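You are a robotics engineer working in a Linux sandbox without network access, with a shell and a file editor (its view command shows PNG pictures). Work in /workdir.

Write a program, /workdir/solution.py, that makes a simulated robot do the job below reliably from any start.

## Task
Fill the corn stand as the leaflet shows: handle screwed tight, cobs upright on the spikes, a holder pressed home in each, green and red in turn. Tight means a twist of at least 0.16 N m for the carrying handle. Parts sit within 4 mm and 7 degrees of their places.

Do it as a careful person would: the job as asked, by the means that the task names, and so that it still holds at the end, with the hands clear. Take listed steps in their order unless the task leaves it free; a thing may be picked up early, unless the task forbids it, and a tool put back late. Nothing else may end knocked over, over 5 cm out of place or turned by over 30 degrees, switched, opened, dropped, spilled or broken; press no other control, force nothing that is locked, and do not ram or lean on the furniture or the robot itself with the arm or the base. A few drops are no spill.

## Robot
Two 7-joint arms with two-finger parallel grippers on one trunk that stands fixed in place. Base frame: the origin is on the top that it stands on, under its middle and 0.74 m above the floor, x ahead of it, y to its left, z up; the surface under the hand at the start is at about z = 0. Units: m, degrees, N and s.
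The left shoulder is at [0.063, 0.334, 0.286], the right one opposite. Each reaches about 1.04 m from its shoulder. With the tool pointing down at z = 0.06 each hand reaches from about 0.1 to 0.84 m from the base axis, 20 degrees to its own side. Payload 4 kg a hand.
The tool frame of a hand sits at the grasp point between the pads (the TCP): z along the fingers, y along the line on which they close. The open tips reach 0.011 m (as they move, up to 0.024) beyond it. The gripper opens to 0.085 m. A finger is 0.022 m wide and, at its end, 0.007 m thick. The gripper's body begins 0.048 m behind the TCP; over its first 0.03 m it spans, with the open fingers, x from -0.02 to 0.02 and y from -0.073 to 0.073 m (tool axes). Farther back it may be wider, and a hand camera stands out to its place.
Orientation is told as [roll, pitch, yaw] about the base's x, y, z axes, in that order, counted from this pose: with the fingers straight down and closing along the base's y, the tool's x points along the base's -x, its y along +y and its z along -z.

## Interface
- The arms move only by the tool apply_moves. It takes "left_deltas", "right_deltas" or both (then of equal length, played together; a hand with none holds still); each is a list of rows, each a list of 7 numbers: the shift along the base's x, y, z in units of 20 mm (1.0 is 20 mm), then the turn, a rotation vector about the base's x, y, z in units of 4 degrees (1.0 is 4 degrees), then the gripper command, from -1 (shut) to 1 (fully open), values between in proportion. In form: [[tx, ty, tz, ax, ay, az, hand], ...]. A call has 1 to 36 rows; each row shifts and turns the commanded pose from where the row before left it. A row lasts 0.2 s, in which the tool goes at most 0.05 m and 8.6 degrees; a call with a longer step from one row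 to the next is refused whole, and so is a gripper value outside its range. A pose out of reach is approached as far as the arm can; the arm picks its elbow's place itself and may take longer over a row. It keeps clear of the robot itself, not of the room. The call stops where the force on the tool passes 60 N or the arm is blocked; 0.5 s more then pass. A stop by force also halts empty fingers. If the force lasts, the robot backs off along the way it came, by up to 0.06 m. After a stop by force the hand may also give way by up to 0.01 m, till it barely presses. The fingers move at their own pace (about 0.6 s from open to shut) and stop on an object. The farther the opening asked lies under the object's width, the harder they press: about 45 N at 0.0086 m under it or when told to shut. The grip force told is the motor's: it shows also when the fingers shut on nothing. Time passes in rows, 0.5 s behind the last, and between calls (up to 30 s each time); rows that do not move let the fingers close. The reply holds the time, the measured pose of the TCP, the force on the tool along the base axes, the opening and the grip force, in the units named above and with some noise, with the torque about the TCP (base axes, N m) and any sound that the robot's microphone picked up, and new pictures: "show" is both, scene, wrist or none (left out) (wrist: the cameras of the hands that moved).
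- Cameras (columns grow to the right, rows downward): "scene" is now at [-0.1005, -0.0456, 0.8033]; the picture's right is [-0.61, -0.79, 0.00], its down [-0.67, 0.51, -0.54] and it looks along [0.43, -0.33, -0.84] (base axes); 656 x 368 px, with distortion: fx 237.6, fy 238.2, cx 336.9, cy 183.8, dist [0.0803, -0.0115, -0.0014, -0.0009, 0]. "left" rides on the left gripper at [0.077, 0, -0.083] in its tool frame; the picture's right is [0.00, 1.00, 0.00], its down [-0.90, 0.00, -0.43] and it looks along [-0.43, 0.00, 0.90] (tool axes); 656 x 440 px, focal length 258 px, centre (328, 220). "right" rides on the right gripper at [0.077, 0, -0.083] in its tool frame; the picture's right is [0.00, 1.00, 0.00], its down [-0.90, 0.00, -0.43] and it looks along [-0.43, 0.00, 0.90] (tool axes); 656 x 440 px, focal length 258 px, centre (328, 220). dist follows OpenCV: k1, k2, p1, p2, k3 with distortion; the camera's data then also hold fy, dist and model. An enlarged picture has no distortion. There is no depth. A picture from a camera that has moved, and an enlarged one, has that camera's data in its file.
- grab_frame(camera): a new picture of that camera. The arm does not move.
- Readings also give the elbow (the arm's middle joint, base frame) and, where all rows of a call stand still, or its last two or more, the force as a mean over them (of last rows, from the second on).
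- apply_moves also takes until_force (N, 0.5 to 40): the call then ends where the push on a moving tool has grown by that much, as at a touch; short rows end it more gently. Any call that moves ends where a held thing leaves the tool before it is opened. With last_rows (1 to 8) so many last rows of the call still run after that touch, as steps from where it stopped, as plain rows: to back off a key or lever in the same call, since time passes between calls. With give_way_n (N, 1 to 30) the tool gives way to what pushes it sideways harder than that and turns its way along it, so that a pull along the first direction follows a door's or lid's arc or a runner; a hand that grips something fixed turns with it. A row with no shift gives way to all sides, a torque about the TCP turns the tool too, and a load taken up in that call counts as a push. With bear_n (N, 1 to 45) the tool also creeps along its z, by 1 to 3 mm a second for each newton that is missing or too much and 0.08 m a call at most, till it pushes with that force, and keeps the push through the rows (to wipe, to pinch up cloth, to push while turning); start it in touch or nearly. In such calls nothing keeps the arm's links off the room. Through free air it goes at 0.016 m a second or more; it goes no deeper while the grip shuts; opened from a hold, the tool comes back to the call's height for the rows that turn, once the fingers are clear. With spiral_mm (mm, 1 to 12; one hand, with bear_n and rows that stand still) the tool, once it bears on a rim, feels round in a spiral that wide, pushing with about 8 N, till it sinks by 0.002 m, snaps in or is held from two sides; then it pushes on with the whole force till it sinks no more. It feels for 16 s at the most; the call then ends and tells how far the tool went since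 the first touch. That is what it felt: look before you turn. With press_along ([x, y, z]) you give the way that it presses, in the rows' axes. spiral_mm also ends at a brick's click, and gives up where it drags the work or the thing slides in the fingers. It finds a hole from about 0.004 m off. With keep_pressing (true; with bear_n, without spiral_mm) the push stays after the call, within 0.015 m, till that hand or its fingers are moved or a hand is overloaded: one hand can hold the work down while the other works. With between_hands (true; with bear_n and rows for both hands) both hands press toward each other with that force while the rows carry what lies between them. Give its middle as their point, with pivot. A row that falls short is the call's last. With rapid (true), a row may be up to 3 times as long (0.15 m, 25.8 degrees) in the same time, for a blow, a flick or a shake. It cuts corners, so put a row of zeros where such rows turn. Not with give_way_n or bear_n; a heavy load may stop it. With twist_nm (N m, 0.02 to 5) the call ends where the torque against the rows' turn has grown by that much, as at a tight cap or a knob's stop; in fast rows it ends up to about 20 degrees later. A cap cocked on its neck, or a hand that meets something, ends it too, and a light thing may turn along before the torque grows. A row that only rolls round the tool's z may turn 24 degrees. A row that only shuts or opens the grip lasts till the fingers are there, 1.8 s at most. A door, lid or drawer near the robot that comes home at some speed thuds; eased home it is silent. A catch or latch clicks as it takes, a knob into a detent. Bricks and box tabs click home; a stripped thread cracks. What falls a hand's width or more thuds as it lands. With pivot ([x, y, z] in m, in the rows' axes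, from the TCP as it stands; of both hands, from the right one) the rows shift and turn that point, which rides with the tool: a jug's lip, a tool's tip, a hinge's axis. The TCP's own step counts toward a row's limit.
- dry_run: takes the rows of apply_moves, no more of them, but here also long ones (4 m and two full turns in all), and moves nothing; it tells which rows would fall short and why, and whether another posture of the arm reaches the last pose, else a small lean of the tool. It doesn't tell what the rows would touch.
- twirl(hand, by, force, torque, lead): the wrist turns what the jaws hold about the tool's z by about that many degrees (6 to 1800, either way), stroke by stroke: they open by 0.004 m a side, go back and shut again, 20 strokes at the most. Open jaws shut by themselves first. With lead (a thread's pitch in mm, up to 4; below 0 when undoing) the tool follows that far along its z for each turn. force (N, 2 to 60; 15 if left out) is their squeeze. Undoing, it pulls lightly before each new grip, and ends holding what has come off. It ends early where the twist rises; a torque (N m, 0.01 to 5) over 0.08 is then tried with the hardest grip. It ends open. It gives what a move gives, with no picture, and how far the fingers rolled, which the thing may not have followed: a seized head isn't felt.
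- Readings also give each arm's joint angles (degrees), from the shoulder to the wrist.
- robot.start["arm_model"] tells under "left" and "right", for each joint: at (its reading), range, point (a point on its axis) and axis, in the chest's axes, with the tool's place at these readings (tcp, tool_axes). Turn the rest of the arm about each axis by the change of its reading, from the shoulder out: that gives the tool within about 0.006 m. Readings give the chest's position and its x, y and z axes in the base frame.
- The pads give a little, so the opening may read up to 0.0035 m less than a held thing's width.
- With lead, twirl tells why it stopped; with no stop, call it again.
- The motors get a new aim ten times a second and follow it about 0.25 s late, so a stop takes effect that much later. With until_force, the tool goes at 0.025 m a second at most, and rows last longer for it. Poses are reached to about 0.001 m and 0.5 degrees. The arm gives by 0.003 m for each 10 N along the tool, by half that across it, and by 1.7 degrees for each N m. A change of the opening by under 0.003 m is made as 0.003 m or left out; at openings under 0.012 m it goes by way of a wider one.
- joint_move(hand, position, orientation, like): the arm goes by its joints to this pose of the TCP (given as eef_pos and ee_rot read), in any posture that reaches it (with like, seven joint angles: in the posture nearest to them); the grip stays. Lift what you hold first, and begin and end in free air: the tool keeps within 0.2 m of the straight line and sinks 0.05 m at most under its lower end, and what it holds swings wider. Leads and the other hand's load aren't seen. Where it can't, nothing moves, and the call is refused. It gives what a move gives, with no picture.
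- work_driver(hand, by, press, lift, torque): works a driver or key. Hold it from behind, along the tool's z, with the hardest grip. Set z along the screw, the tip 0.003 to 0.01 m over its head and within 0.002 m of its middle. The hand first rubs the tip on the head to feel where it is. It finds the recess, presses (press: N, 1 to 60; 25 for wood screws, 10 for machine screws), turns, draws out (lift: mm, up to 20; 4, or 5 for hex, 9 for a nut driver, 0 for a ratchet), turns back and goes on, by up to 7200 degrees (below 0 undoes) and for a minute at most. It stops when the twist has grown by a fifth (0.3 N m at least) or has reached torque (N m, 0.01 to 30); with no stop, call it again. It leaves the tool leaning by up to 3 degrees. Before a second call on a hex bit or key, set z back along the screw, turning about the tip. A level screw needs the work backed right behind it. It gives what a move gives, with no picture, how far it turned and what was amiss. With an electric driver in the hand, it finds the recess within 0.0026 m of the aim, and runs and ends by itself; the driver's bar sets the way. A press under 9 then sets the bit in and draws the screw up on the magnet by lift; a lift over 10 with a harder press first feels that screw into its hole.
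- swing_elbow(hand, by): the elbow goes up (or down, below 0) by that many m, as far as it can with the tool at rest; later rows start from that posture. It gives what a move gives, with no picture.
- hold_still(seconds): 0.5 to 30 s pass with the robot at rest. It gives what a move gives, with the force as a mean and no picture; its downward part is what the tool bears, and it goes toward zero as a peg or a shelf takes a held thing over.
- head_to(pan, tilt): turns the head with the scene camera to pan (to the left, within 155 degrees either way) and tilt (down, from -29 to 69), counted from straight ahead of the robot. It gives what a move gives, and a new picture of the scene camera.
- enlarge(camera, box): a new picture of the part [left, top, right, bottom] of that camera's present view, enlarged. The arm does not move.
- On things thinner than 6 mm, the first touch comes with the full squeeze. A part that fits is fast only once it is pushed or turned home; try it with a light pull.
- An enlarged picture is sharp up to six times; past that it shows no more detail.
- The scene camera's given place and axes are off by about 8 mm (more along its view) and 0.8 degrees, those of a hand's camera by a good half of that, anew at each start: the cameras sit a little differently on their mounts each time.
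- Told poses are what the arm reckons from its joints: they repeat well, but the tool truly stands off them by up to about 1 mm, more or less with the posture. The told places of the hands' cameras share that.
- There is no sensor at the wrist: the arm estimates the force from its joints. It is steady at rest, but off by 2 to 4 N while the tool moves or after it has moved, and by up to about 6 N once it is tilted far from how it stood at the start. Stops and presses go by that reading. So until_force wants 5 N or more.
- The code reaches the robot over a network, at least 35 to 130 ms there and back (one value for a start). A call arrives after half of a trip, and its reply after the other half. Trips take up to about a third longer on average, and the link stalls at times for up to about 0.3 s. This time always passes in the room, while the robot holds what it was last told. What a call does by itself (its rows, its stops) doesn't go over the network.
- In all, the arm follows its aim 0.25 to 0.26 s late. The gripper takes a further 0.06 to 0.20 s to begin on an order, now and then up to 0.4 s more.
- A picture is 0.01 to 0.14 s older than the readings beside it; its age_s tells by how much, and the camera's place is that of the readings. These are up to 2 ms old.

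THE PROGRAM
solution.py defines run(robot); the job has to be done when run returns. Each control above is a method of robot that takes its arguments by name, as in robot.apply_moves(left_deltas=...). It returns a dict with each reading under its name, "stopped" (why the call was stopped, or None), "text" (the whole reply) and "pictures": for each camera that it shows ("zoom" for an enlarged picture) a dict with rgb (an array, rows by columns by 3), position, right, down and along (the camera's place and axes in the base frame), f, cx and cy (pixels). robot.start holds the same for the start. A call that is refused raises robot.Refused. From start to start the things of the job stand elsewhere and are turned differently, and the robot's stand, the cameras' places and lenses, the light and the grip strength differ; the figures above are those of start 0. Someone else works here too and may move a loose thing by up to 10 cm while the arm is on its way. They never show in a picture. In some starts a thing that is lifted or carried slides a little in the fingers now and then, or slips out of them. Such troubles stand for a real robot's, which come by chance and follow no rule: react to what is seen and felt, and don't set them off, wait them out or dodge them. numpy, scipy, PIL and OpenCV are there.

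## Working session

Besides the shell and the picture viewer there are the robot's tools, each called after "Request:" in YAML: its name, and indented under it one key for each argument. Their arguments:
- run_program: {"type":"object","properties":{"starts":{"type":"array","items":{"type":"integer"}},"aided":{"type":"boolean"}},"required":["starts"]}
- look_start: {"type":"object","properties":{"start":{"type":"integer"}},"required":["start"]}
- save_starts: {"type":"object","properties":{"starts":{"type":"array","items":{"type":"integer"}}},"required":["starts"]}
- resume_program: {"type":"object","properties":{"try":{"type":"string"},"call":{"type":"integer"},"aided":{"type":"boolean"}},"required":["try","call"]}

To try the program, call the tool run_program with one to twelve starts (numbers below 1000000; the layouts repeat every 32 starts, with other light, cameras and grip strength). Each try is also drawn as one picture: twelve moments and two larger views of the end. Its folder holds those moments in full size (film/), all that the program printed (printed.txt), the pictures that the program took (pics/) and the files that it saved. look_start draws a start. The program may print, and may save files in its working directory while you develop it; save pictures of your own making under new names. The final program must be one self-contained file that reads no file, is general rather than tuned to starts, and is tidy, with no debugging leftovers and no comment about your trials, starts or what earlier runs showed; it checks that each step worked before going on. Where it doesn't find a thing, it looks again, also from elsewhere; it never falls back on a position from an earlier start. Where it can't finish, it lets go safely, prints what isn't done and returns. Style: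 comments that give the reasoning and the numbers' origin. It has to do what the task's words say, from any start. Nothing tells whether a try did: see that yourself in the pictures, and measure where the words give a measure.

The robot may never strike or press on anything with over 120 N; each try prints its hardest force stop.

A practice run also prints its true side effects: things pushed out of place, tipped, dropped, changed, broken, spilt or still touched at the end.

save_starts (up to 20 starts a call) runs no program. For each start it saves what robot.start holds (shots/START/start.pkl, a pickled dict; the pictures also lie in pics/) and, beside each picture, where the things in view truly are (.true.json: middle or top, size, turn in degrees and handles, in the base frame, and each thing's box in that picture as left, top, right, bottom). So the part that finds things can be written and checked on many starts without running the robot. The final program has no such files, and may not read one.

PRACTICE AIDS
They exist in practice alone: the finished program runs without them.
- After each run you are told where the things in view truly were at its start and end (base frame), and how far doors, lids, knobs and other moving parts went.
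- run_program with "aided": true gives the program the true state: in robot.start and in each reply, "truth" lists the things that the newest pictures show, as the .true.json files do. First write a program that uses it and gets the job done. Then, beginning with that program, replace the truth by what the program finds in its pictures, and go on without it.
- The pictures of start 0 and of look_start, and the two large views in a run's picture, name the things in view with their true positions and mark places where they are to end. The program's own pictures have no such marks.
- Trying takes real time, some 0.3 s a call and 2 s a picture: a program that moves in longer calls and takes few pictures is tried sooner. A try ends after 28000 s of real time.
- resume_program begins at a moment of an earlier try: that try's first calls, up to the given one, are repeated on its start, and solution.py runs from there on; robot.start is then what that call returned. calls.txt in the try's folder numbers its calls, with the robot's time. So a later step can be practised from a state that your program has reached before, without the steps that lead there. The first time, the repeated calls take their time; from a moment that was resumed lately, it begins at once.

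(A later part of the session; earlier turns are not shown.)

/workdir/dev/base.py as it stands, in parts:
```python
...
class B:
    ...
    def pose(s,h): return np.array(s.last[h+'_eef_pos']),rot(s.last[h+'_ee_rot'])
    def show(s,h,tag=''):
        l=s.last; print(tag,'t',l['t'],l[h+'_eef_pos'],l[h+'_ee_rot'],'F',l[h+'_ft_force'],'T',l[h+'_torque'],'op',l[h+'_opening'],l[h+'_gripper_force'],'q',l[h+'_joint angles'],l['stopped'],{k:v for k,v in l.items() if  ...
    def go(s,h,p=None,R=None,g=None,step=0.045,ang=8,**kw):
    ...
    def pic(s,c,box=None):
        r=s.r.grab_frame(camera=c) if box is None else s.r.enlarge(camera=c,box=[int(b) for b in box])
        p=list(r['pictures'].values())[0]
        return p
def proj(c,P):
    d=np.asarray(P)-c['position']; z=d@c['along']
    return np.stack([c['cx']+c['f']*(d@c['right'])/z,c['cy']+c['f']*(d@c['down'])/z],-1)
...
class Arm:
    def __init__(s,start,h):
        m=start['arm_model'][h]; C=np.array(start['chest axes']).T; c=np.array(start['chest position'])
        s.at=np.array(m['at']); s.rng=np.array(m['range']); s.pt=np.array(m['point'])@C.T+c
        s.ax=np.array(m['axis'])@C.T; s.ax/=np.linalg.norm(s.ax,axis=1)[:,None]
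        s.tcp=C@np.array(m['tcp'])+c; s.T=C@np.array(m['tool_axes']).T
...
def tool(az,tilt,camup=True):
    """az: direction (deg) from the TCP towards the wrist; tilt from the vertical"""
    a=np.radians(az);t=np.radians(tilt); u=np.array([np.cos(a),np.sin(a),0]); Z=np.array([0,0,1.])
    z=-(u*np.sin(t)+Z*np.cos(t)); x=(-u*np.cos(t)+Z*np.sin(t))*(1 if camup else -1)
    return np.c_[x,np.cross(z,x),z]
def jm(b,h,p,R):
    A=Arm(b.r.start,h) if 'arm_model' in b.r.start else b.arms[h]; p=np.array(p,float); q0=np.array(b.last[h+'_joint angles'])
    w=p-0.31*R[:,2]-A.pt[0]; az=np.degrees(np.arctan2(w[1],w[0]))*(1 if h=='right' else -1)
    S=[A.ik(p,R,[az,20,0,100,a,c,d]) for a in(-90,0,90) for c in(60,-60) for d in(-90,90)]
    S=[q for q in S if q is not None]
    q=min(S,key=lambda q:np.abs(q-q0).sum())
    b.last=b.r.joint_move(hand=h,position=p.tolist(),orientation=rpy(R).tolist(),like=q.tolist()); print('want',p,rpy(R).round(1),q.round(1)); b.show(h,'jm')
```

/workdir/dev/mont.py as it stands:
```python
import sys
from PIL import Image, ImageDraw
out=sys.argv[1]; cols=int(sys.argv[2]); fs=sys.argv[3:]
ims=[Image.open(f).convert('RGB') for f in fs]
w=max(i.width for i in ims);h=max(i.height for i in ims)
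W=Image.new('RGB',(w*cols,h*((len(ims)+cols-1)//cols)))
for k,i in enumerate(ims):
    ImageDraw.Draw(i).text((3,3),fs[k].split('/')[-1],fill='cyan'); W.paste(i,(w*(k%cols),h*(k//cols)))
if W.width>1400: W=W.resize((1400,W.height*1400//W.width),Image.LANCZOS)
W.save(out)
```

View /tmp/a.png

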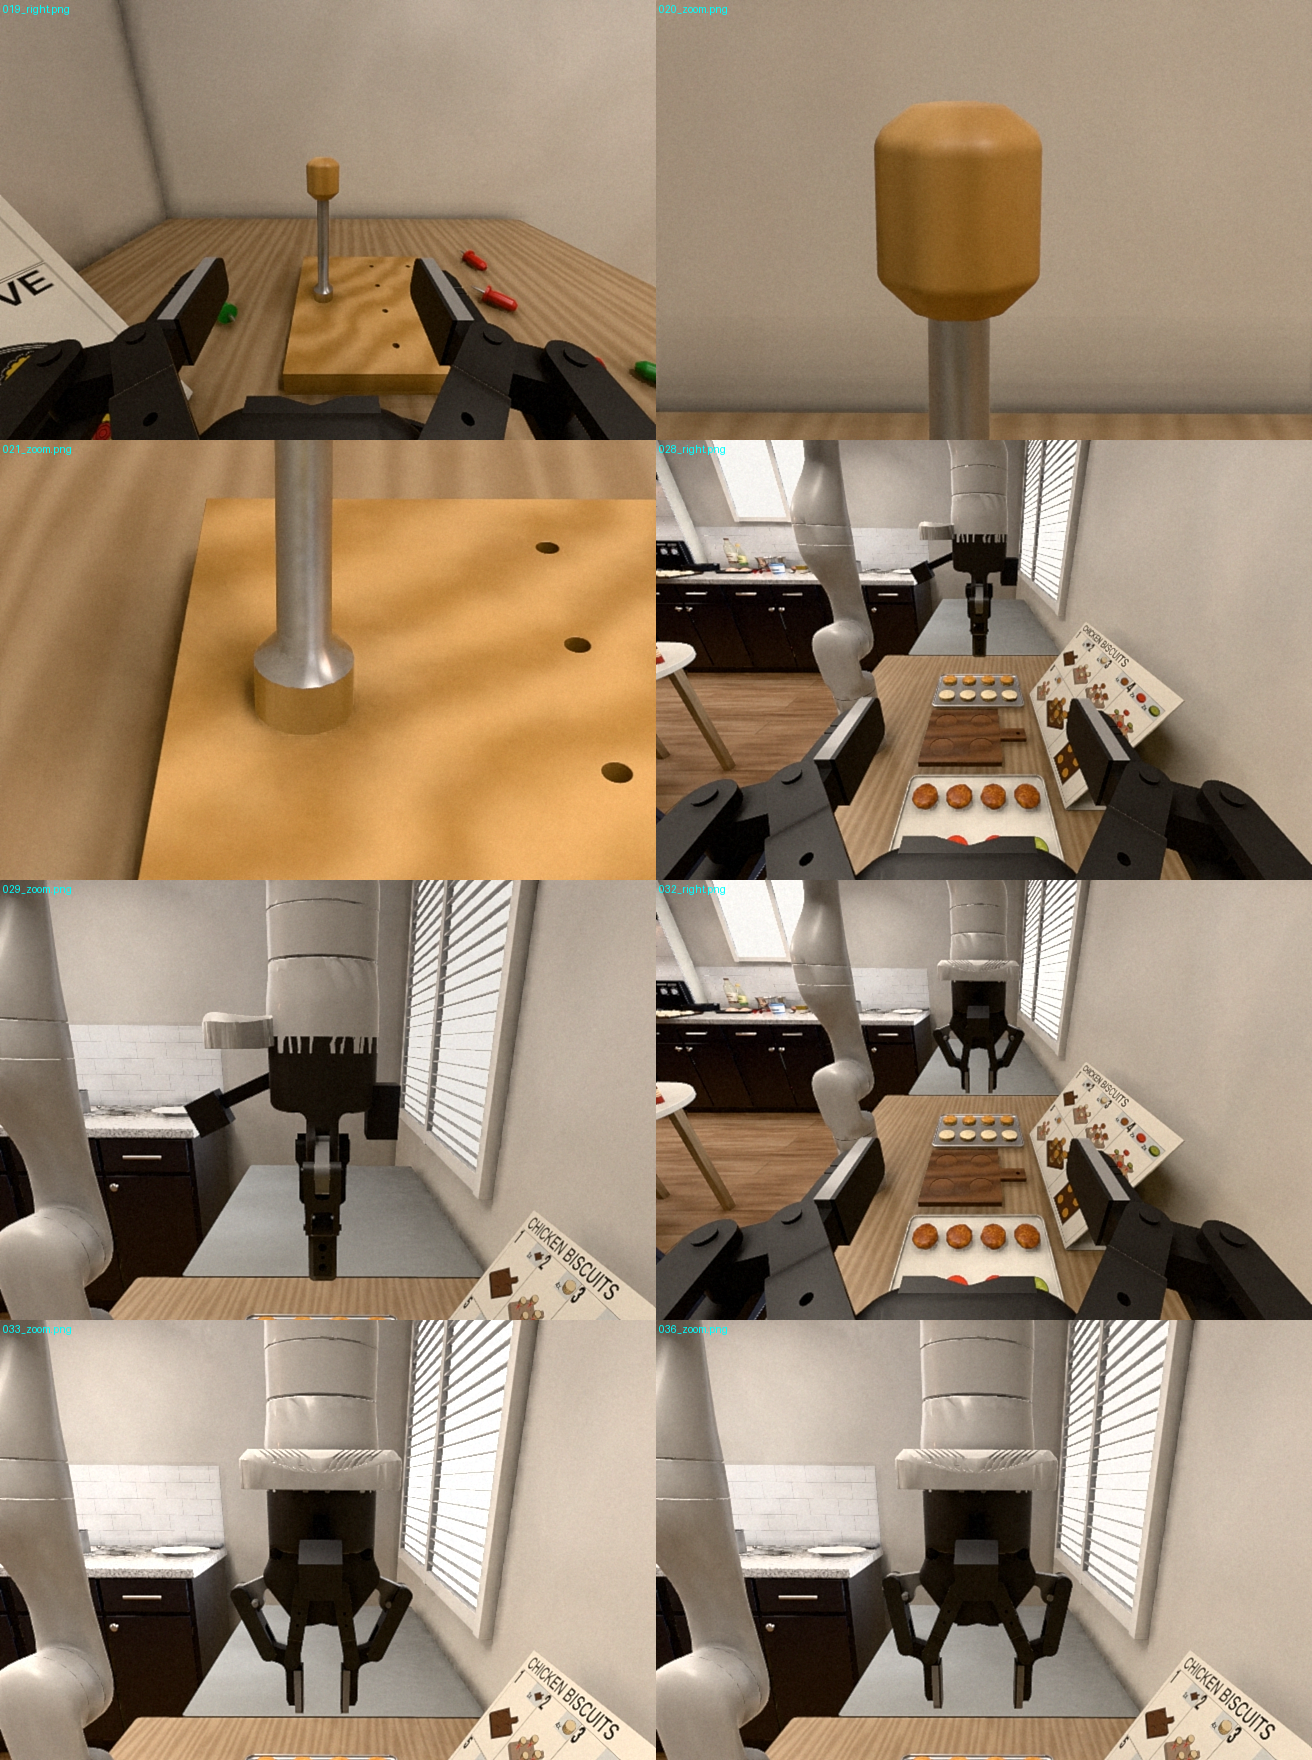

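```bash
cd /workdir; cat > dev/ut.py <<'E'
import sys,json,glob,pickle; sys.path.insert(0,'/workdir/dev')
import numpy as np, cv2
from PIL import Image
np.set_printoptions(precision=4,suppress=True,linewidth=170)
def load(f):
    c=json.load(open(f[:-4]+'.json'))
    for k in('position','right','down','along'): c[k]=np.array(c[k])
    c['rgb']=np.array(Image.open(f).convert('RGB')); return c
def mont(ims,cols,out,maxw=1400):
    w=max(i.shape[1] for i in ims);h=max(i.shape[0] for i in ims)
    W=np.zeros((h*((len(ims)+cols-1)//cols),w*cols,3),np.uint8)
    for k,i in enumerate(ims):
        if i.ndim==2: i=np.dstack([i]*3)
        W[h*(k//cols):h*(k//cols)+i.shape[0],w*(k%cols):w*(k%cols)+i.shape[1]]=i
    if W.shape[1]>maxw: W=cv2.resize(W,(maxw,W.shape[0]*maxw//W.shape[1]),interpolation=cv2.INTER_AREA)
    Image.fromarray(W).save(out)
E
cat > dev/cal0.py <<'E'
from ut import *
from base import *
from scipy.optimize import least_squares
fs=[f'runs/004_start0/pics/{n:03d}_zoom.png' for n in(4,6,10,12,15)]
C=[load(f) for f in fs]
P0=np.array([[0.338,-0.382,0.024]]+[[0.338+0.082*np.cos(a),-0.382+0.082*np.sin(a),0.039] for a in np.radians(np.arange(8)*45-5)])
obs=[];ims=[]
for c in C:
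    g=cv2.GaussianBlur(c['rgb'].astype(np.float32).mean(2),(0,0),1.0); th=g-cv2.morphologyEx(g,cv2.MORPH_OPEN,np.ones((25,25)))
    uv=proj(c,P0);o=[];im=c['rgb'].copy()
    for k,(u,v) in enumerate(uv):
        u0,v0=max(0,int(u)-20),max(0,int(v)-20); w=th[v0:v0+41,u0:u0+41]
        m=(w>w.max()*0.55).astype(np.uint8); n,l=cv2.connectedComponents(m); m=l==l.flat[w.argmax()]
        y,x=np.nonzero(m); ww=w[m]-w.max()*.5; o.append([u0+(x*ww).sum()/ww.sum()+.5,v0+(y*ww).sum()/ww.sum()+.5]); cv2.circle(im,(int(o[-1][0]),int(o[-1][1])),9,(0,255,0)); cv2.circle(im,(int(u),int(v)),2,(255,0,0))
    obs.append(o);ims.append(im)
mont(ims,2,'/tmp/a.png')
def fix(c,x):
    M=np.c_[c['right'],c['down'],c['along']]; d=dict(c); d['position']=c['position']+M@x[:3]; M=M@Rot.from_rotvec(x[3:6]).as_matrix(); d['right'],d['down'],d['along']=M.T; d['f']=c['f']*(1+x[6]); return d
def res(x): return np.concatenate([(proj(fix(c,x),x[7:].reshape(-1,3))-o).ravel() for c,o in zip(C,obs)]+[[x[6]*W]])
for W in (1,1e5):
    r=least_squares(res,np.r_[np.zeros(7),P0.ravel()],loss='cauchy',f_scale=1)
    P=r.x[7:].reshape(-1,3); print(r.x[:3],np.degrees(r.x[3:6]),r.x[6]); print(P, P[1:].mean(0), np.linalg.norm(P[1:,:2]-P[1:,:2].mean(0),axis=1)); print(np.linalg.norm(r.fun[:-1].reshape(5,9,2),axis=2).round(1))
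np.save('dev/cal0.npy',r.x[:7])
E
python3 dev/cal0.py
```

```text
[0.004  0.0024 0.006 ] [-0.3576  0.0113  1.2001] 0.022554025769677202
[[ 0.338  -0.3831  0.0227]
 [ 0.413  -0.3912  0.0375]
 [ 0.3968 -0.3361  0.037 ]
 [ 0.3463 -0.3085  0.0366]
 [ 0.2913 -0.3248  0.0372]
 [ 0.2638 -0.3751  0.0372]
 [ 0.2797 -0.4301  0.0374]
 [ 0.3301 -0.4577  0.0375]
 [ 0.3853 -0.4415  0.0377]] [ 0.3383 -0.3831  0.0373] [0.0752 0.075  0.0751 0.075  0.0749 0.0751 0.075  0.075 ]
[[ 0.6  0.3  0.2  0.5  0.8  0.2  0.2  0.1  0.2]
 [ 0.5  2.2  1.6  0.9  0.8  1.   0.6  0.4  1.2]
 [10.1  0.4  0.4  0.3  0.1  0.6  1.   0.7  0.6]
 [ 0.2  1.7  1.2  0.9  0.9  1.   0.8  0.4  0.7]
 [ 1.9  1.   1.3  1.4  1.1  0.8  2.4  1.8  1.2]]
[0.0039 0.0027 0.0054] [-0.298   0.063   1.0503] 2.6637945920016707e-09
[[ 0.338  -0.3831  0.0228]
 [ 0.4146 -0.3912  0.038 ]
 [ 0.3978 -0.3349  0.0376]
 [ 0.3463 -0.3068  0.0374]
 [ 0.2901 -0.3236  0.0379]
 [ 0.2619 -0.3751  0.0377]
 [ 0.2786 -0.4313  0.0381]
 [ 0.3302 -0.4593  0.0382]
 [ 0.3865 -0.4426  0.0384]] [ 0.3383 -0.3831  0.0379] [0.0768 0.0766 0.0767 0.0766 0.0767 0.0767 0.0766 0.0766]
[[ 0.6  0.2  0.3  0.6  0.6  0.2  0.3  0.3  0.2]
 [ 0.5  1.9  1.1  0.9  1.   0.8  0.5  0.5  1.5]
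 [10.1  0.5  0.4  0.3  0.1  0.7  0.6  0.6  0.7]
 [ 0.2  1.5  1.   1.1  1.1  0.8  0.9  0.6  0.8]
 [ 2.   1.3  1.5  1.4  1.2  1.1  2.1  1.7  1.3]]
```

View /tmp/a.png

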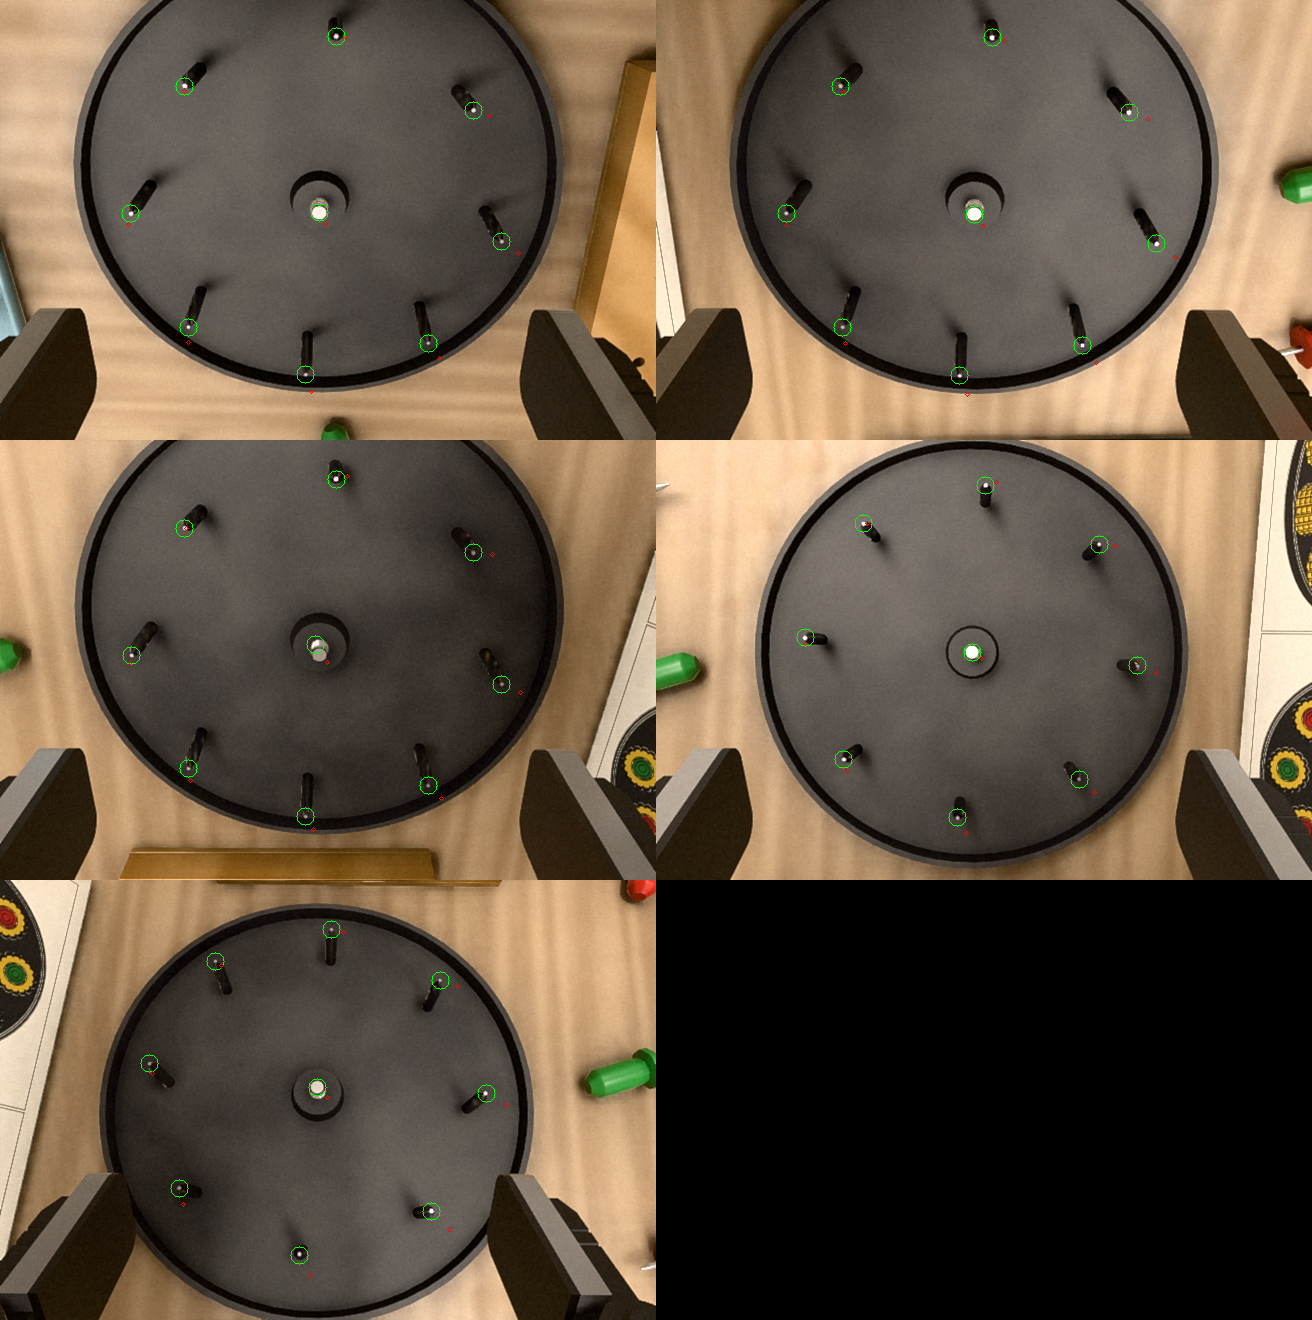

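```bash
cd /workdir; cat >> dev/ut.py <<'E'
from scipy.spatial.transform import Rotation as Rot
def fix0(c,x=None):
    x=np.load('/workdir/dev/cal0.npy') if x is None else x
    M=np.c_[c['right'],c['down'],c['along']]; d=dict(c); d['position']=c['position']+M@x[:3]; M=M@Rot.from_rotvec(x[3:6]).as_matrix(); d['right'],d['down'],d['along']=M.T; return d
def pj(c,P):
    d=np.asarray(P)-c['position']; z=d@c['along']
    return np.stack([c['cx']+c['f']*(d@c['right'])/z,c['cy']+c['f']*(d@c['down'])/z],-1)-.5
def rect(c,O,U,V,ur,vr,s,grid=10,gamma=1):
    u=np.arange(ur[0],ur[1],1/s);v=np.arange(vr[1],vr[0],-1/s)
    P=np.array(O)+u[None,:,None]*np.array(U)/1000+v[:,None,None]*np.array(V)/1000
    m=pj(c,P).astype(np.float32); im=cv2.remap(c['rgb'],m[...,0],m[...,1],cv2.INTER_CUBIC); im=(255*(im/255.)**gamma).astype(np.uint8); o=im.copy()
    for a in range(int(np.ceil(ur[0]/grid))*grid,ur[1],grid):
        x=int((a-ur[0])*s); cv2.line(o,(x,0),(x,9999),(0,255,255))
    for a in range(int(np.ceil(vr[0]/grid))*grid,vr[1],grid):
        y=int((vr[1]-a)*s); cv2.line(o,(0,y),(9999,y),(0,255,255))
    im=cv2.addWeighted(im,.7,o,.3,0)
    for a in range(int(np.ceil(ur[0]/grid))*grid,ur[1],grid): cv2.putText(im,str(a),(int((a-ur[0])*s)-8,10),0,.3,(0,0,255))
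    for a in range(int(np.ceil(vr[0]/grid))*grid,vr[1],grid): cv2.putText(im,str(a),(0,int((vr[1]-a)*s)+3),0,.3,(0,0,255))
    return im
E
cat > /tmp/t.py <<'E'
import sys; sys.path.insert(0,'/workdir/dev')
from ut import *
L=lambda n,r='004':fix0(load(glob.glob(f'runs/{r}_start0/pics/{n:03d}_*.png')[0]))
a=rect(L(29),[.3507,.1999,.3489],[-1,0,0],[0,0,1],(-80,120),(-30,230),3,gamma=.5)
b=rect(L(33),[.35,.1995,.3496],[1,0,0],[0,0,1],(-100,100),(-30,230),3,gamma=.5)
c=rect(L(20),[.37,-.61,0],[-1,0,0],[0,0,1],(-25,25),(125,185),6,5)
d=rect(L(21),[.37,-.61,0],[-1,0,0],[0,0,1],(-25,25),(10,70),6,5)
an=np.radians(-41)
e=rect(L(7,'003'),[.164,-.63,0.01],[np.cos(an),np.sin(an),.12],[-np.sin(an),np.cos(an),0],(-30,30),(-18,18),10,5)
Image.fromarray(np.vstack([np.hstack([a,b]),np.hstack([c,d,e])])).save('/tmp/a.png')
E
python3 /tmp/t.py
```

```text
(no output)
```

View /tmp/a.png

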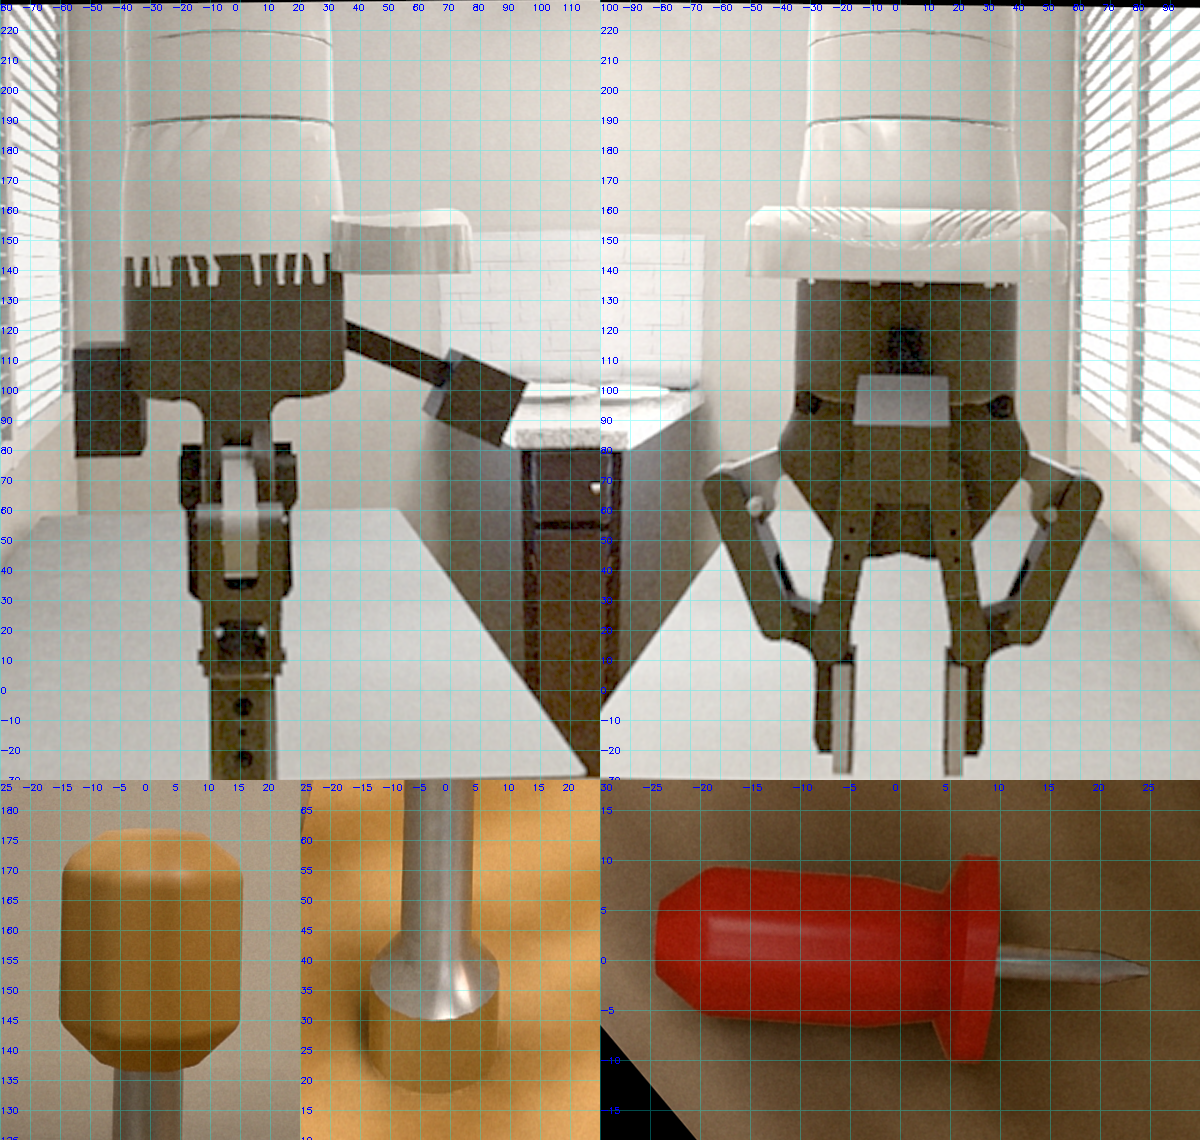

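```bash
cd /workdir; cat >> dev/base.py <<'E'
def truth(b,*names,cam='scene'):
    r=b.r.grab_frame(camera=cam)
    T=r['truth']; T=T['things'] if isinstance(T,dict) and 'things' in T else T
    for t in T:
        if any(n in t['name'] for n in names): print('   TRUTH',t['name'],t['centre'],t['yaw'],t['tilt'],t['foot_top_z'])
    return T
def extra(b):
    print('   >>',[l for l in b.last['text'].split('\n') if not l.startswith(('left_','right_e','right_ft','right_t','right_o','right_g','right_j','chest','head','t:'))])
E
cat dev/base.py > solution.py; cat >> solution.py <<'E'
def run(robot):
    b=B(robot); h='right'
    b.go('left',[0.35,0.2,0.35])
    S=np.array([0.338,-0.383,0])
    R=tool(180,0)
    jm(b,h,[0.37,-0.611,0.26],R)
    b.go(h,[0.37,-0.611,0.163],R,g=0.3,step=0.02)
    b.go(h,g=-1); extra(b)
    b.go(h,[0.37,-0.611,0.175],R,step=0.004)
    b.go(h,[0.37,-0.611,0.22],R,step=0.01,show='wrist'); extra(b)
    b.pic('right',[246,150,410,330])
    b.go(h,S+[0,0,0.21],R)
    b.go(h,S+[0,0,0.17],R,step=0.01); b.pic('right',[246,150,410,330])
    truth(b,'handle','stand',cam='right')
    b.go(h,S+[0,0,0.15],R,step=0.001,until_force=8); extra(b)
    truth(b,'handle','stand',cam='right')
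    for i in range(3):
        b.last=robot.twirl(hand=h,by=720,force=30,torque=0.25,lead=1.25); b.show(h,'twirl'); extra(b); print([k for k in b.last])
        truth(b,'handle','stand',cam='right')
        if b.last['stopped']: break
    b.go(h,g=0.5)
    b.go(h,S+[0,0,0.25])
E
```

```text
(no output)
```

Request:
run_program:
  starts: [0]
  aided: true

```text
start 0: the program ran to its end; ended at 148 s after 19 calls; force stops 0; side effects: none; picture: runs/005_start0/film.png
truly, at the start (base frame, m): corn stand middle [0.338, -0.382, 0.02], turned -5.0 degrees; corn cob middle [0.192, -0.054, 0.038], turned -88.0 degrees; corn cob middle [0.194, -0.122, 0.038], turned -48.0 degrees; corn cob middle [0.197, -0.19, 0.038], turned -8.0 degrees; corn cob middle [0.274, -0.051, 0.038], turned 32.0 degrees; corn cob middle [0.279, -0.187, 0.038], turned 72.0 degrees; corn cob middle [0.356, -0.049, 0.038], turned 112.0 degrees; corn cob middle [0.358, -0.117, 0.038], turned 152.0 degrees; corn cob middle [0.361, -0.185, 0.038], turned -168.0 degrees; carrying handle middle [0.37, -0.61, 0.101], turned 90.0 degrees; green corn holder middle [0.078, -0.517, 0.01], turned -102.0 degrees; green corn holder middle [0.171, -0.395, 0.01], turned -7.0 degrees; green corn holder middle [0.479, -0.603, 0.01], turned -100.0 degrees; green corn holder middle [0.089, -0.445, 0.01], turned -148.0 degrees; red corn holder middle [0.164, -0.63, 0.01], turned -171.0 degrees; red corn holder middle [0.14, -0.724, 0.01], turned 161.0 degrees
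truly, at the end (base frame, m): corn stand middle [0.338, -0.382, 0.02], turned -5.0 degrees; corn cob middle [0.192, -0.054, 0.038], turned -88.0 degrees; corn cob middle [0.194, -0.122, 0.038], turned -48.0 degrees; corn cob middle [0.197, -0.19, 0.038], turned -8.0 degrees; corn cob middle [0.274, -0.051, 0.038], turned 32.0 degrees; corn cob middle [0.279, -0.187, 0.038], turned 72.0 degrees; corn cob middle [0.356, -0.049, 0.038], turned 112.0 degrees; corn cob middle [0.358, -0.117, 0.038], turned 152.0 degrees; corn cob middle [0.361, -0.185, 0.038], turned -168.0 degrees; carrying handle middle [0.338, -0.382, 0.093], turned 94.0 degrees; green corn holder middle [0.171, -0.395, 0.01], turned -7.0 degrees; green corn holder middle [0.479, -0.603, 0.01], turned -100.0 degrees; green corn holder middle [0.089, -0.445, 0.01], turned -148.0 degrees; red corn holder middle [0.164, -0.63, 0.01], turned -171.0 degrees; red corn holder middle [0.14, -0.724, 0.01], turned 161.0 degrees; red corn holder middle [0.159, -0.302, 0.01], turned -115.0 degrees
ar along as the tool got {}
   >> ["right joints allow a turn about the tool's z of: [190.0, -260.0]", "stopped in row 15 (right hand): the force on the tool changed by as much as was asked; the commanded pose now lies on the row's line, as far along as the tool got"]
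   TRUTH corn stand [0.338, -0.382, 0.02] -5.0 0 [0.0, 0.039]
   TRUTH carrying handle [0.338, -0.382, 0.098] 90.0 0 [0.021, 0.174]
twirl t 84.1 [0.3377, -0.3828, 0.1582] [0.1, 0.2, 179.4] F [0.9, -1.5, 0.0] T [0.11, 0.13, -0.06] op 0.046 0.0 q [-12.3, 9.6, -1.6, 128.2, 0.5, 41.9, 9.8] None {}
   >> ['right_mean force: [1.0, -1.43, 0.05]', 'fingers rolled: 720.0', 'strokes: 6']
['stopped', 'text', 't', 'left_eef_pos', 'left_ee_rot', 'left_ft_force', 'left_mean force', 'left_torque', 'left_opening', 'left_gripper_force', 'left_joint angles', 'left_elbow', 'right_eef_pos', 'right_ee_rot', 'right_ft_force', 'right_mean force', 'right_torque', 'right_opening', 'right_gripper_force', 'right_joint angles', 'right_elbow', 'chest position', 'chest axes', 'head pan, tilt', 'fingers rolled', 'strokes', 'truth', 'pictures']
   TRUTH corn stand [0.338, -0.382, 0.02] -5.0 0 [0.0, 0.039]
   TRUTH carrying handle [0.338, -0.382, 0.095] 89.0 0 [0.019, 0.172]
twirl t 146.0 [0.3375, -0.3826, 0.156] [-1.0, 0.0, 63.9] F [1.5, -0.8, 1.6] T [0.0, 0.15, -0.17] op 0.0467 0.0 q [50.0, 20.3, 77.2, 130.7, -27.6, 47.0, -70.5] the twist at the wrist rose to the torque asked for {}
   >> ['right_mean force: [1.43, -0.53, 1.62]', 'fingers rolled: 683.0', 'strokes: 6', 'stopped: the twist at the wrist rose to the torque asked for']
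['stopped', 'text', 't', 'left_eef_pos', 'left_ee_rot', 'left_ft_force', 'left_mean force', 'left_torque', 'left_opening', 'left_gripper_force', 'left_joint angles', 'left_elbow', 'right_eef_pos', 'right_ee_rot', 'right_ft_force', 'right_mean force', 'right_torque', 'right_opening', 'right_gripper_force', 'right_joint angles', 'right_elbow', 'chest position', 'chest axes', 'head pan, tilt', 'fingers rolled', 'strokes', 'truth', 'pictures']
   TRUTH corn stand [0.338, -0.382, 0.02] -5.0 0 [0.0, 0.039]
   TRUTH carrying handle [0.338, -0.382, 0.093] 94.0 0 [0.016, 0.169]
go t 147.1 [0.3375, -0.3827, 0.156] [-1.0, 0.0, 63.9] F [1.4, -0.9, 1.7] T [0.01, 0.11, -0.15] op 0.0638 0.1 q [50.0, 20.3, 77.2, 130.7, -27.6, 47.0, -70.5] None {}
go t 148.2 [0.338, -0.3823, 0.2498] [-1.1, -0.1, 63.8] F [-0.2, -0.3, 0.0] T [0.1, -0.12, -0.08] op 0.0638 0.0 q [80.2, 13.6, 106.9, 119.7, -14.6, 63.9, -82.7] None {}
```

```bash
cd /workdir; cat runs/005_start0/printed.txt | head -18 | cut -c1-150; python3 dev/mont.py /tmp/a.png 3 $(ls runs/005_start0/pics/*.png | tail -n +4 | head -3)
```

```text
go t 2.4 [0.3498, 0.1998, 0.3497] [-0.1, 0.0, 0.0] F [1.3, 0.2, -1.3] T [-0.02, 0.36, -0.04] op 0.0851 0.0 q [7.2, 1.4, -17.0, 97.3, 0.3, 81.3, 155.7]
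want [ 0.37  -0.611  0.26 ] [  0.   0. 180.] [-42.4  17.5   0.   94.4   0.   68.1  42.4]
jm t 9.8 [0.37, -0.6109, 0.2601] [-0.1, 0.0, 179.9] F [-0.4, 0.0, 1.6] T [-0.12, -0.21, -0.14] op 0.0851 0.2 q [-42.7, 17.6, -0.5, 94.4, 0.1, 68.1, 42
go t 11.4 [0.3698, -0.6106, 0.1627] [-0.1, 0.0, 179.9] F [0.5, -0.1, 0.0] T [0.07, -0.08, -0.18] op 0.0551 0.1 q [-42.6, 24.4, -0.3, 104.4, 0.1, 51.4,
go t 12.9 [0.3698, -0.6106, 0.1631] [-0.1, 0.0, 179.9] F [0.4, -0.7, 0.6] T [0.19, -0.12, -0.11] op 0.0315 44.8 q [-42.6, 24.3, -0.3, 104.4, 0.1, 51.3
   >> ['right_mean force: [0.4, -0.66, 0.57]', "right joints allow a turn about the tool's z of: [280.0, -200.0]"]
go t 14.1 [0.3708, -0.6116, 0.1752] [-0.1, 0.0, 179.9] F [0.8, -0.8, -0.4] T [-0.03, 0.04, -0.05] op 0.0315 44.8 q [-42.6, 23.4, -0.2, 103.2, 0.0, 53.
go t 15.7 [0.3698, -0.6107, 0.2205] [0.0, 0.1, -179.6] F [0.1, -0.3, -1.9] T [0.1, -0.1, -0.1] op 0.0315 45.0 q [-42.6, 19.8, -0.3, 99.1, 0.0, 61.1, 4
   >> ["right joints allow a turn about the tool's z of: [280.0, -200.0]"]
go t 17.7 [0.3377, -0.3826, 0.2089] [0.3, -0.2, 179.8] F [0.6, -1.7, -1.7] T [0.2, -0.04, -0.07] op 0.0315 45.1 q [-20.2, 4.5, -10.3, 122.0, 1.5, 53.7
go t 19.1 [0.3379, -0.3832, 0.1704] [-0.1, -0.1, -179.8] F [-0.6, -3.0, 0.4] T [0.35, -0.19, 0.03] op 0.0315 45.0 q [-20.1, 8.8, -10.0, 126.3, 2.0, 45
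   TRUTH corn stand [0.338, -0.382, 0.02] -5.0 0 [0.0, 0.039]
   TRUTH carrying handle [0.338, -0.382, 0.108] 90.0 0 [0.031, 0.184]
go t 22.9 [0.338, -0.3827, 0.1603] [0.0, -0.1, -179.8] F [0.3, -0.1, 0.7] T [0.12, 0.16, -0.17] op 0.0315 45.1 q [-19.7, 10.0, -9.9, 127.4, 2.5, 42.9,
   >> ["right joints allow a turn about the tool's z of: [190.0, -260.0]", "stopped in row 15 (right hand): the force on the tool changed by as much a
   TRUTH corn stand [0.338, -0.382, 0.02] -5.0 0 [0.0, 0.039]
   TRUTH carrying handle [0.338, -0.382, 0.098] 90.0 0 [0.021, 0.174]
twirl t 84.1 [0.3377, -0.3828, 0.1582] [0.1, 0.2, 179.4] F [0.9, -1.5, 0.0] T [0.11, 0.13, -0.06] op 0.046 0.0 q [-12.3, 9.6, -1.6, 128.2, 0.5, 41.9, 
```

View /tmp/a.png

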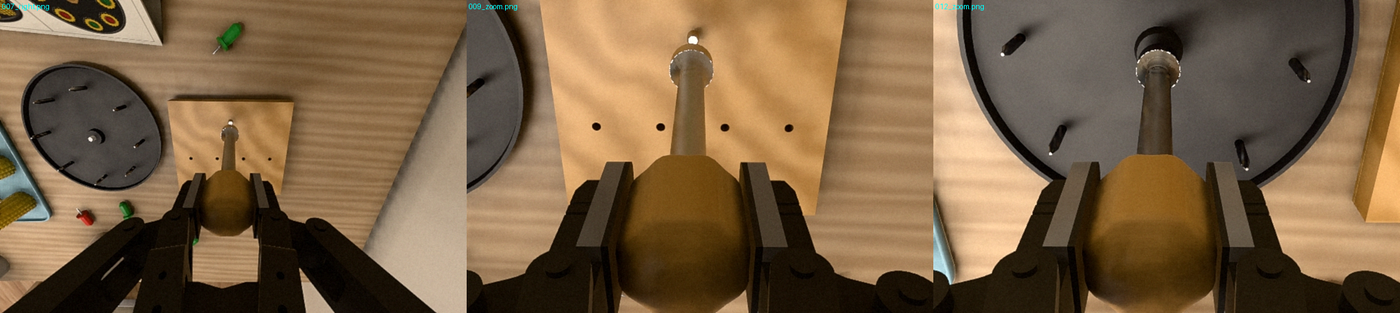

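```bash
cd /workdir; python3 - <<'E'
import pickle
st=pickle.load(open('shots/0/start.pkl','rb'))
s=open('dev/base.py').read()
s=s.replace("Arm(b.r.start,h) if 'arm_model' in b.r.start else b.arms[h]","Arm(ST0,h)")
s=s.replace("""l[h+'_gripper_force'],'q',l[h+'_joint angles'],l['stopped'],""","""l[h+'_gripper_force'],(l['stopped'] or '')[:70],""")
s+="\nST0="+repr({k:st[k] for k in('arm_model','chest axes','chest position')})+"\n"
open('dev/base.py','w').write(s)
E
cat dev/base.py > solution.py; cat >> solution.py <<'E'
def run(robot):
    print('arm_model' in robot.start)
    b=B(robot); h='right'
    S=np.array([0.338,-0.3825,0]); a=np.radians(85); K=S+0.076*np.array([np.cos(a),np.sin(a),0])
    R=tool(-95,0); C=np.array([0.279,-0.1875,0])
    jm(b,h,C+[0,0,0.25],R)
    b.go(h,C+[0,0,0.125],R,g=0.5); b.pic('right',[218,170,438,330])
    b.go(h,C+[0,0,0.062],R,step=0.02)
    b.go(h,g=-1); b.pic('right',[218,200,438,400])
    b.go(h,C+[0,0,0.15],R,step=0.02)
    b.go(h,K+[0,0,0.15],R)
    b.go(h,K+[0,0,0.10],R,step=0.02)
    for z in np.arange(0.097,0.045,-0.003):
        b.go(h,K+[0,0,z],R,step=0.003)
        if b.last['right_ft_force'][2]>45: break
    extra(b)
    truth(b,'cob',cam='right')
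    b.go(h,b.pose(h)[0]+[0,0,0.0005]);
    b.go(h,g=0.35)
    b.go(h,K+[0,0,0.14],R,show='wrist')
    b.go(h,K+[0,0,0.25],R)
    # holder
    H=np.array([0.164,-0.6305,0.01]); an=np.radians(-43); d=np.array([np.cos(an),np.sin(an),0.12]); d/=np.linalg.norm(d)
    R=tool(137,45); G=H-0.012*d; p=G-0.011*R[:,2]+[0,0,0.009]
    jm(b,h,p+[0,0,0.25],R)
    b.go(h,p-0.06*R[:,2],R,g=-0.1); b.pic('right',[218,170,438,330])
    b.go(h,p,R,step=0.005)
    b.go(h,g=-1); b.pic('right',[246,210,410,330])
    b.go(h,p+[0,0,0.2],R);b.pic('right',[246,210,410,330])
    truth(b,'red',cam='right')
E
```

```text
(no output)
```

Request:
resume_program:
  try: "005_start0"
  call: 19
  aided: true

```text
start 0: the program crashed; ended at 195 s after 36 calls; force stops 2, the hardest at 68 N; side effects: none; picture: runs/006_start0/film.png
truly, at the start (base frame, m): corn stand middle [0.338, -0.382, 0.02], turned -5.0 degrees; corn cob middle [0.192, -0.054, 0.038], turned -88.0 degrees; corn cob middle [0.194, -0.122, 0.038], turned -48.0 degrees; corn cob middle [0.197, -0.19, 0.038], turned -8.0 degrees; corn cob middle [0.274, -0.051, 0.038], turned 32.0 degrees; corn cob middle [0.279, -0.187, 0.038], turned 72.0 degrees; corn cob middle [0.356, -0.049, 0.038], turned 112.0 degrees; corn cob middle [0.358, -0.117, 0.038], turned 152.0 degrees; corn cob middle [0.361, -0.185, 0.038], turned -168.0 degrees; carrying handle middle [0.37, -0.61, 0.101], turned 90.0 degrees; green corn holder middle [0.078, -0.517, 0.01], turned -102.0 degrees; green corn holder middle [0.171, -0.395, 0.01], turned -7.0 degrees; green corn holder middle [0.479, -0.603, 0.01], turned -100.0 degrees; green corn holder middle [0.089, -0.445, 0.01], turned -148.0 degrees; red corn holder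 middle [0.164, -0.63, 0.01], turned -171.0 degrees; red corn holder middle [0.14, -0.724, 0.01], turned 161.0 degrees
truly, at the end (base frame, m): corn stand middle [0.338, -0.382, 0.02], turned -5.0 degrees; corn cob middle [0.192, -0.054, 0.038], turned -88.0 degrees; corn cob middle [0.194, -0.122, 0.038], turned -48.0 degrees; corn cob middle [0.197, -0.19, 0.038], turned -8.0 degrees; corn cob middle [0.274, -0.051, 0.038], turned 32.0 degrees; corn cob middle [0.282, -0.188, 0.038], turned 68.0 degrees; corn cob middle [0.356, -0.049, 0.038], turned 112.0 degrees; corn cob middle [0.358, -0.117, 0.038], turned 152.0 degrees; corn cob middle [0.361, -0.185, 0.038], turned -168.0 degrees; carrying handle middle [0.338, -0.382, 0.093], turned 94.0 degrees; green corn holder middle [0.078, -0.517, 0.01], turned -102.0 degrees; green corn holder middle [0.171, -0.395, 0.01], turned -7.0 degrees; green corn holder middle [0.479, -0.603, 0.01], turned -100.0 degrees; red corn holder middle [0.164, -0.63, 0.01], turned -171.0 degrees; red corn holder middle [0.14, -0.724, 0.01], turned 161.0 degrees; red corn holder middle [0.159, -0.302, 0.01], turned -115.0 degrees
5, -0.04] op 0.0 35.7 stopped in row 4 (right hand): the force on the tool passed its limit  {}
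   >> ["right joints allow a turn about the tool's z of: [340.0, -170.0]", 'stops so far: 2, the hardest at 68 N', 'stopped in row 4 (right hand): the force on the tool passed its limit at 67 N (the readings are from after the stop); the commanded pose is now the measured one']
   TRUTH corn cob [0.192, -0.054, 0.038] -88.0 0 [0.004, 0.072]
   TRUTH corn cob [0.194, -0.122, 0.038] -48.0 0 [0.004, 0.072]
   TRUTH corn cob [0.197, -0.19, 0.038] -8.0 0 [0.004, 0.072]
   TRUTH corn cob [0.274, -0.051, 0.038] 32.0 0 [0.004, 0.072]
   TRUTH corn cob [0.282, -0.188, 0.038] 68.0 0 [0.004, 0.072]
   TRUTH corn cob [0.356, -0.049, 0.038] 112.0 0 [0.004, 0.072]
   TRUTH corn cob [0.358, -0.117, 0.038] 152.0 0 [0.004, 0.072]
   TRUTH corn cob [0.361, -0.185, 0.038] -168.0 0 [0.004, 0.072]
go t 183.1 [0.345, -0.3065, 0.0628] [0.4, 0.3, -95.0] F [-1.0, 0.3, 3.9] T [0.01, -0.04, -0.02] op 0.0 36.0  {}
go t 184.3 [0.3451, -0.3066, 0.0623] [0.4, 0.3, -95.0] F [0.8, 0.7, 1.6] T [-0.04, 0.03, -0.02] op 0.0574 0.1  {}
go t 185.2 [0.3443, -0.3069, 0.1409] [-0.1, 0.2, -95.1] F [-1.2, -1.2, -0.7] T [-0.02, -0.36, -0.07] op 0.0574 0.1  {}
go t 186.6 [0.3445, -0.307, 0.2495] [0.0, -0.2, -95.1] F [1.6, -0.1, 0.9] T [0.06, 0.12, -0.11] op 0.0574 0.0  {}
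want [ 0.14959767 -0.61706961  0.27534843] [  0.  45. 137.] [-117.6  -11.6    0.   142.1  -58.6   53.   113.3]
jm t 193.0 [0.1499, -0.6172, 0.2752] [0.1, 44.8, 137.0] F [0.9, -0.3, 0.4] T [0.06, 0.25, -0.23] op 0.0574 0.1  {}
go t 194.6 [0.1461, -0.6141, 0.2522] [0.0, 44.9, 137.0] F [0.5, -1.6, 0.7] T [0.23, 0.24, -0.11] op 0.038 0.1  {}
Traceback (most recent call last):
  File "solution.py", line 104, in run
    b.go(h,p,R,step=0.005)
    ~~~~^^^^^^^^^^^^^^^^^^
  File "solution.py", line 19, in go
    s.last=s.r.apply_moves(**{h+'_deltas':[[float(x) for x in r] for r in rows]},**kw); s.show(h,'go')
           ~~~~~~~~~~~~~~~^^^^^^^^^^^^^^^^^^^^^^^^^^^^^^^^^^^^^^^^^^^^^^^^^^^^^^^^^^^^
Refused: the rows must be a list of 1 to 36 entries
```

```bash
cd /workdir; cat runs/006_start0/printed.txt | head -10 | cut -c1-190; ls runs/006_start0/pics/*.png; python3 dev/mont.py /tmp/a.png 3 $(ls runs/006_start0/pics/*zoom.png | head -3)
```

```text
True
want [ 0.279  -0.1875  0.25  ] [  0.   0. -95.] [ 32.8  -2.3   0.  120.1   0.   62.2  52.2]
jm t 155.8 [0.2788, -0.1878, 0.2501] [-0.2, -0.1, -94.9] F [0.6, -2.1, -0.1] T [0.3, -0.06, 0.04] op 0.0638 0.1  {}
go t 157.0 [0.2792, -0.1876, 0.1252] [0.2, -0.1, -94.9] F [-0.2, -0.6, 1.5] T [0.12, -0.1, -0.13] op 0.0638 0.2  {}
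go t 158.5 [0.2794, -0.1873, 0.0617] [-0.3, 0.1, -95.3] F [-0.2, -1.5, 0.6] T [0.27, -0.08, -0.09] op 0.0638 0.1  {}
go t 160.2 [0.2792, -0.1874, 0.0619] [-0.2, 0.1, -95.3] F [-0.4, -1.8, 0.3] T [0.37, -0.2, -0.13] op 0.041 44.4  {}
go t 161.7 [0.2791, -0.1869, 0.1459] [0.1, 0.4, -94.9] F [0.6, -0.3, -0.9] T [0.0, 0.0, -0.01] op 0.0 15.4 stopped in row 5 (right hand): the held thing left the tool; the comma {}
go t 163.2 [0.3445, -0.3073, 0.1495] [0.0, 0.0, -94.9] F [-1.5, 0.2, -0.8] T [-0.08, -0.23, -0.09] op 0.0 35.5  {}
go t 164.4 [0.3448, -0.3063, 0.0999] [0.0, -0.1, -94.8] F [-1.6, -2.2, 1.9] T [0.25, -0.31, -0.17] op 0.0 36.5  {}
go t 165.2 [0.3445, -0.3064, 0.0978] [0.1, 0.0, -95.3] F [-1.5, -1.6, 0.7] T [0.17, -0.2, -0.09] op 0.0 36.3  {}
runs/006_start0/pics/029_zoom.png
runs/006_start0/pics/032_zoom.png
runs/006_start0/pics/056_right.png
runs/006_start0/pics/060_right.png
runs/006_start0/pics/065_zoom.png
```

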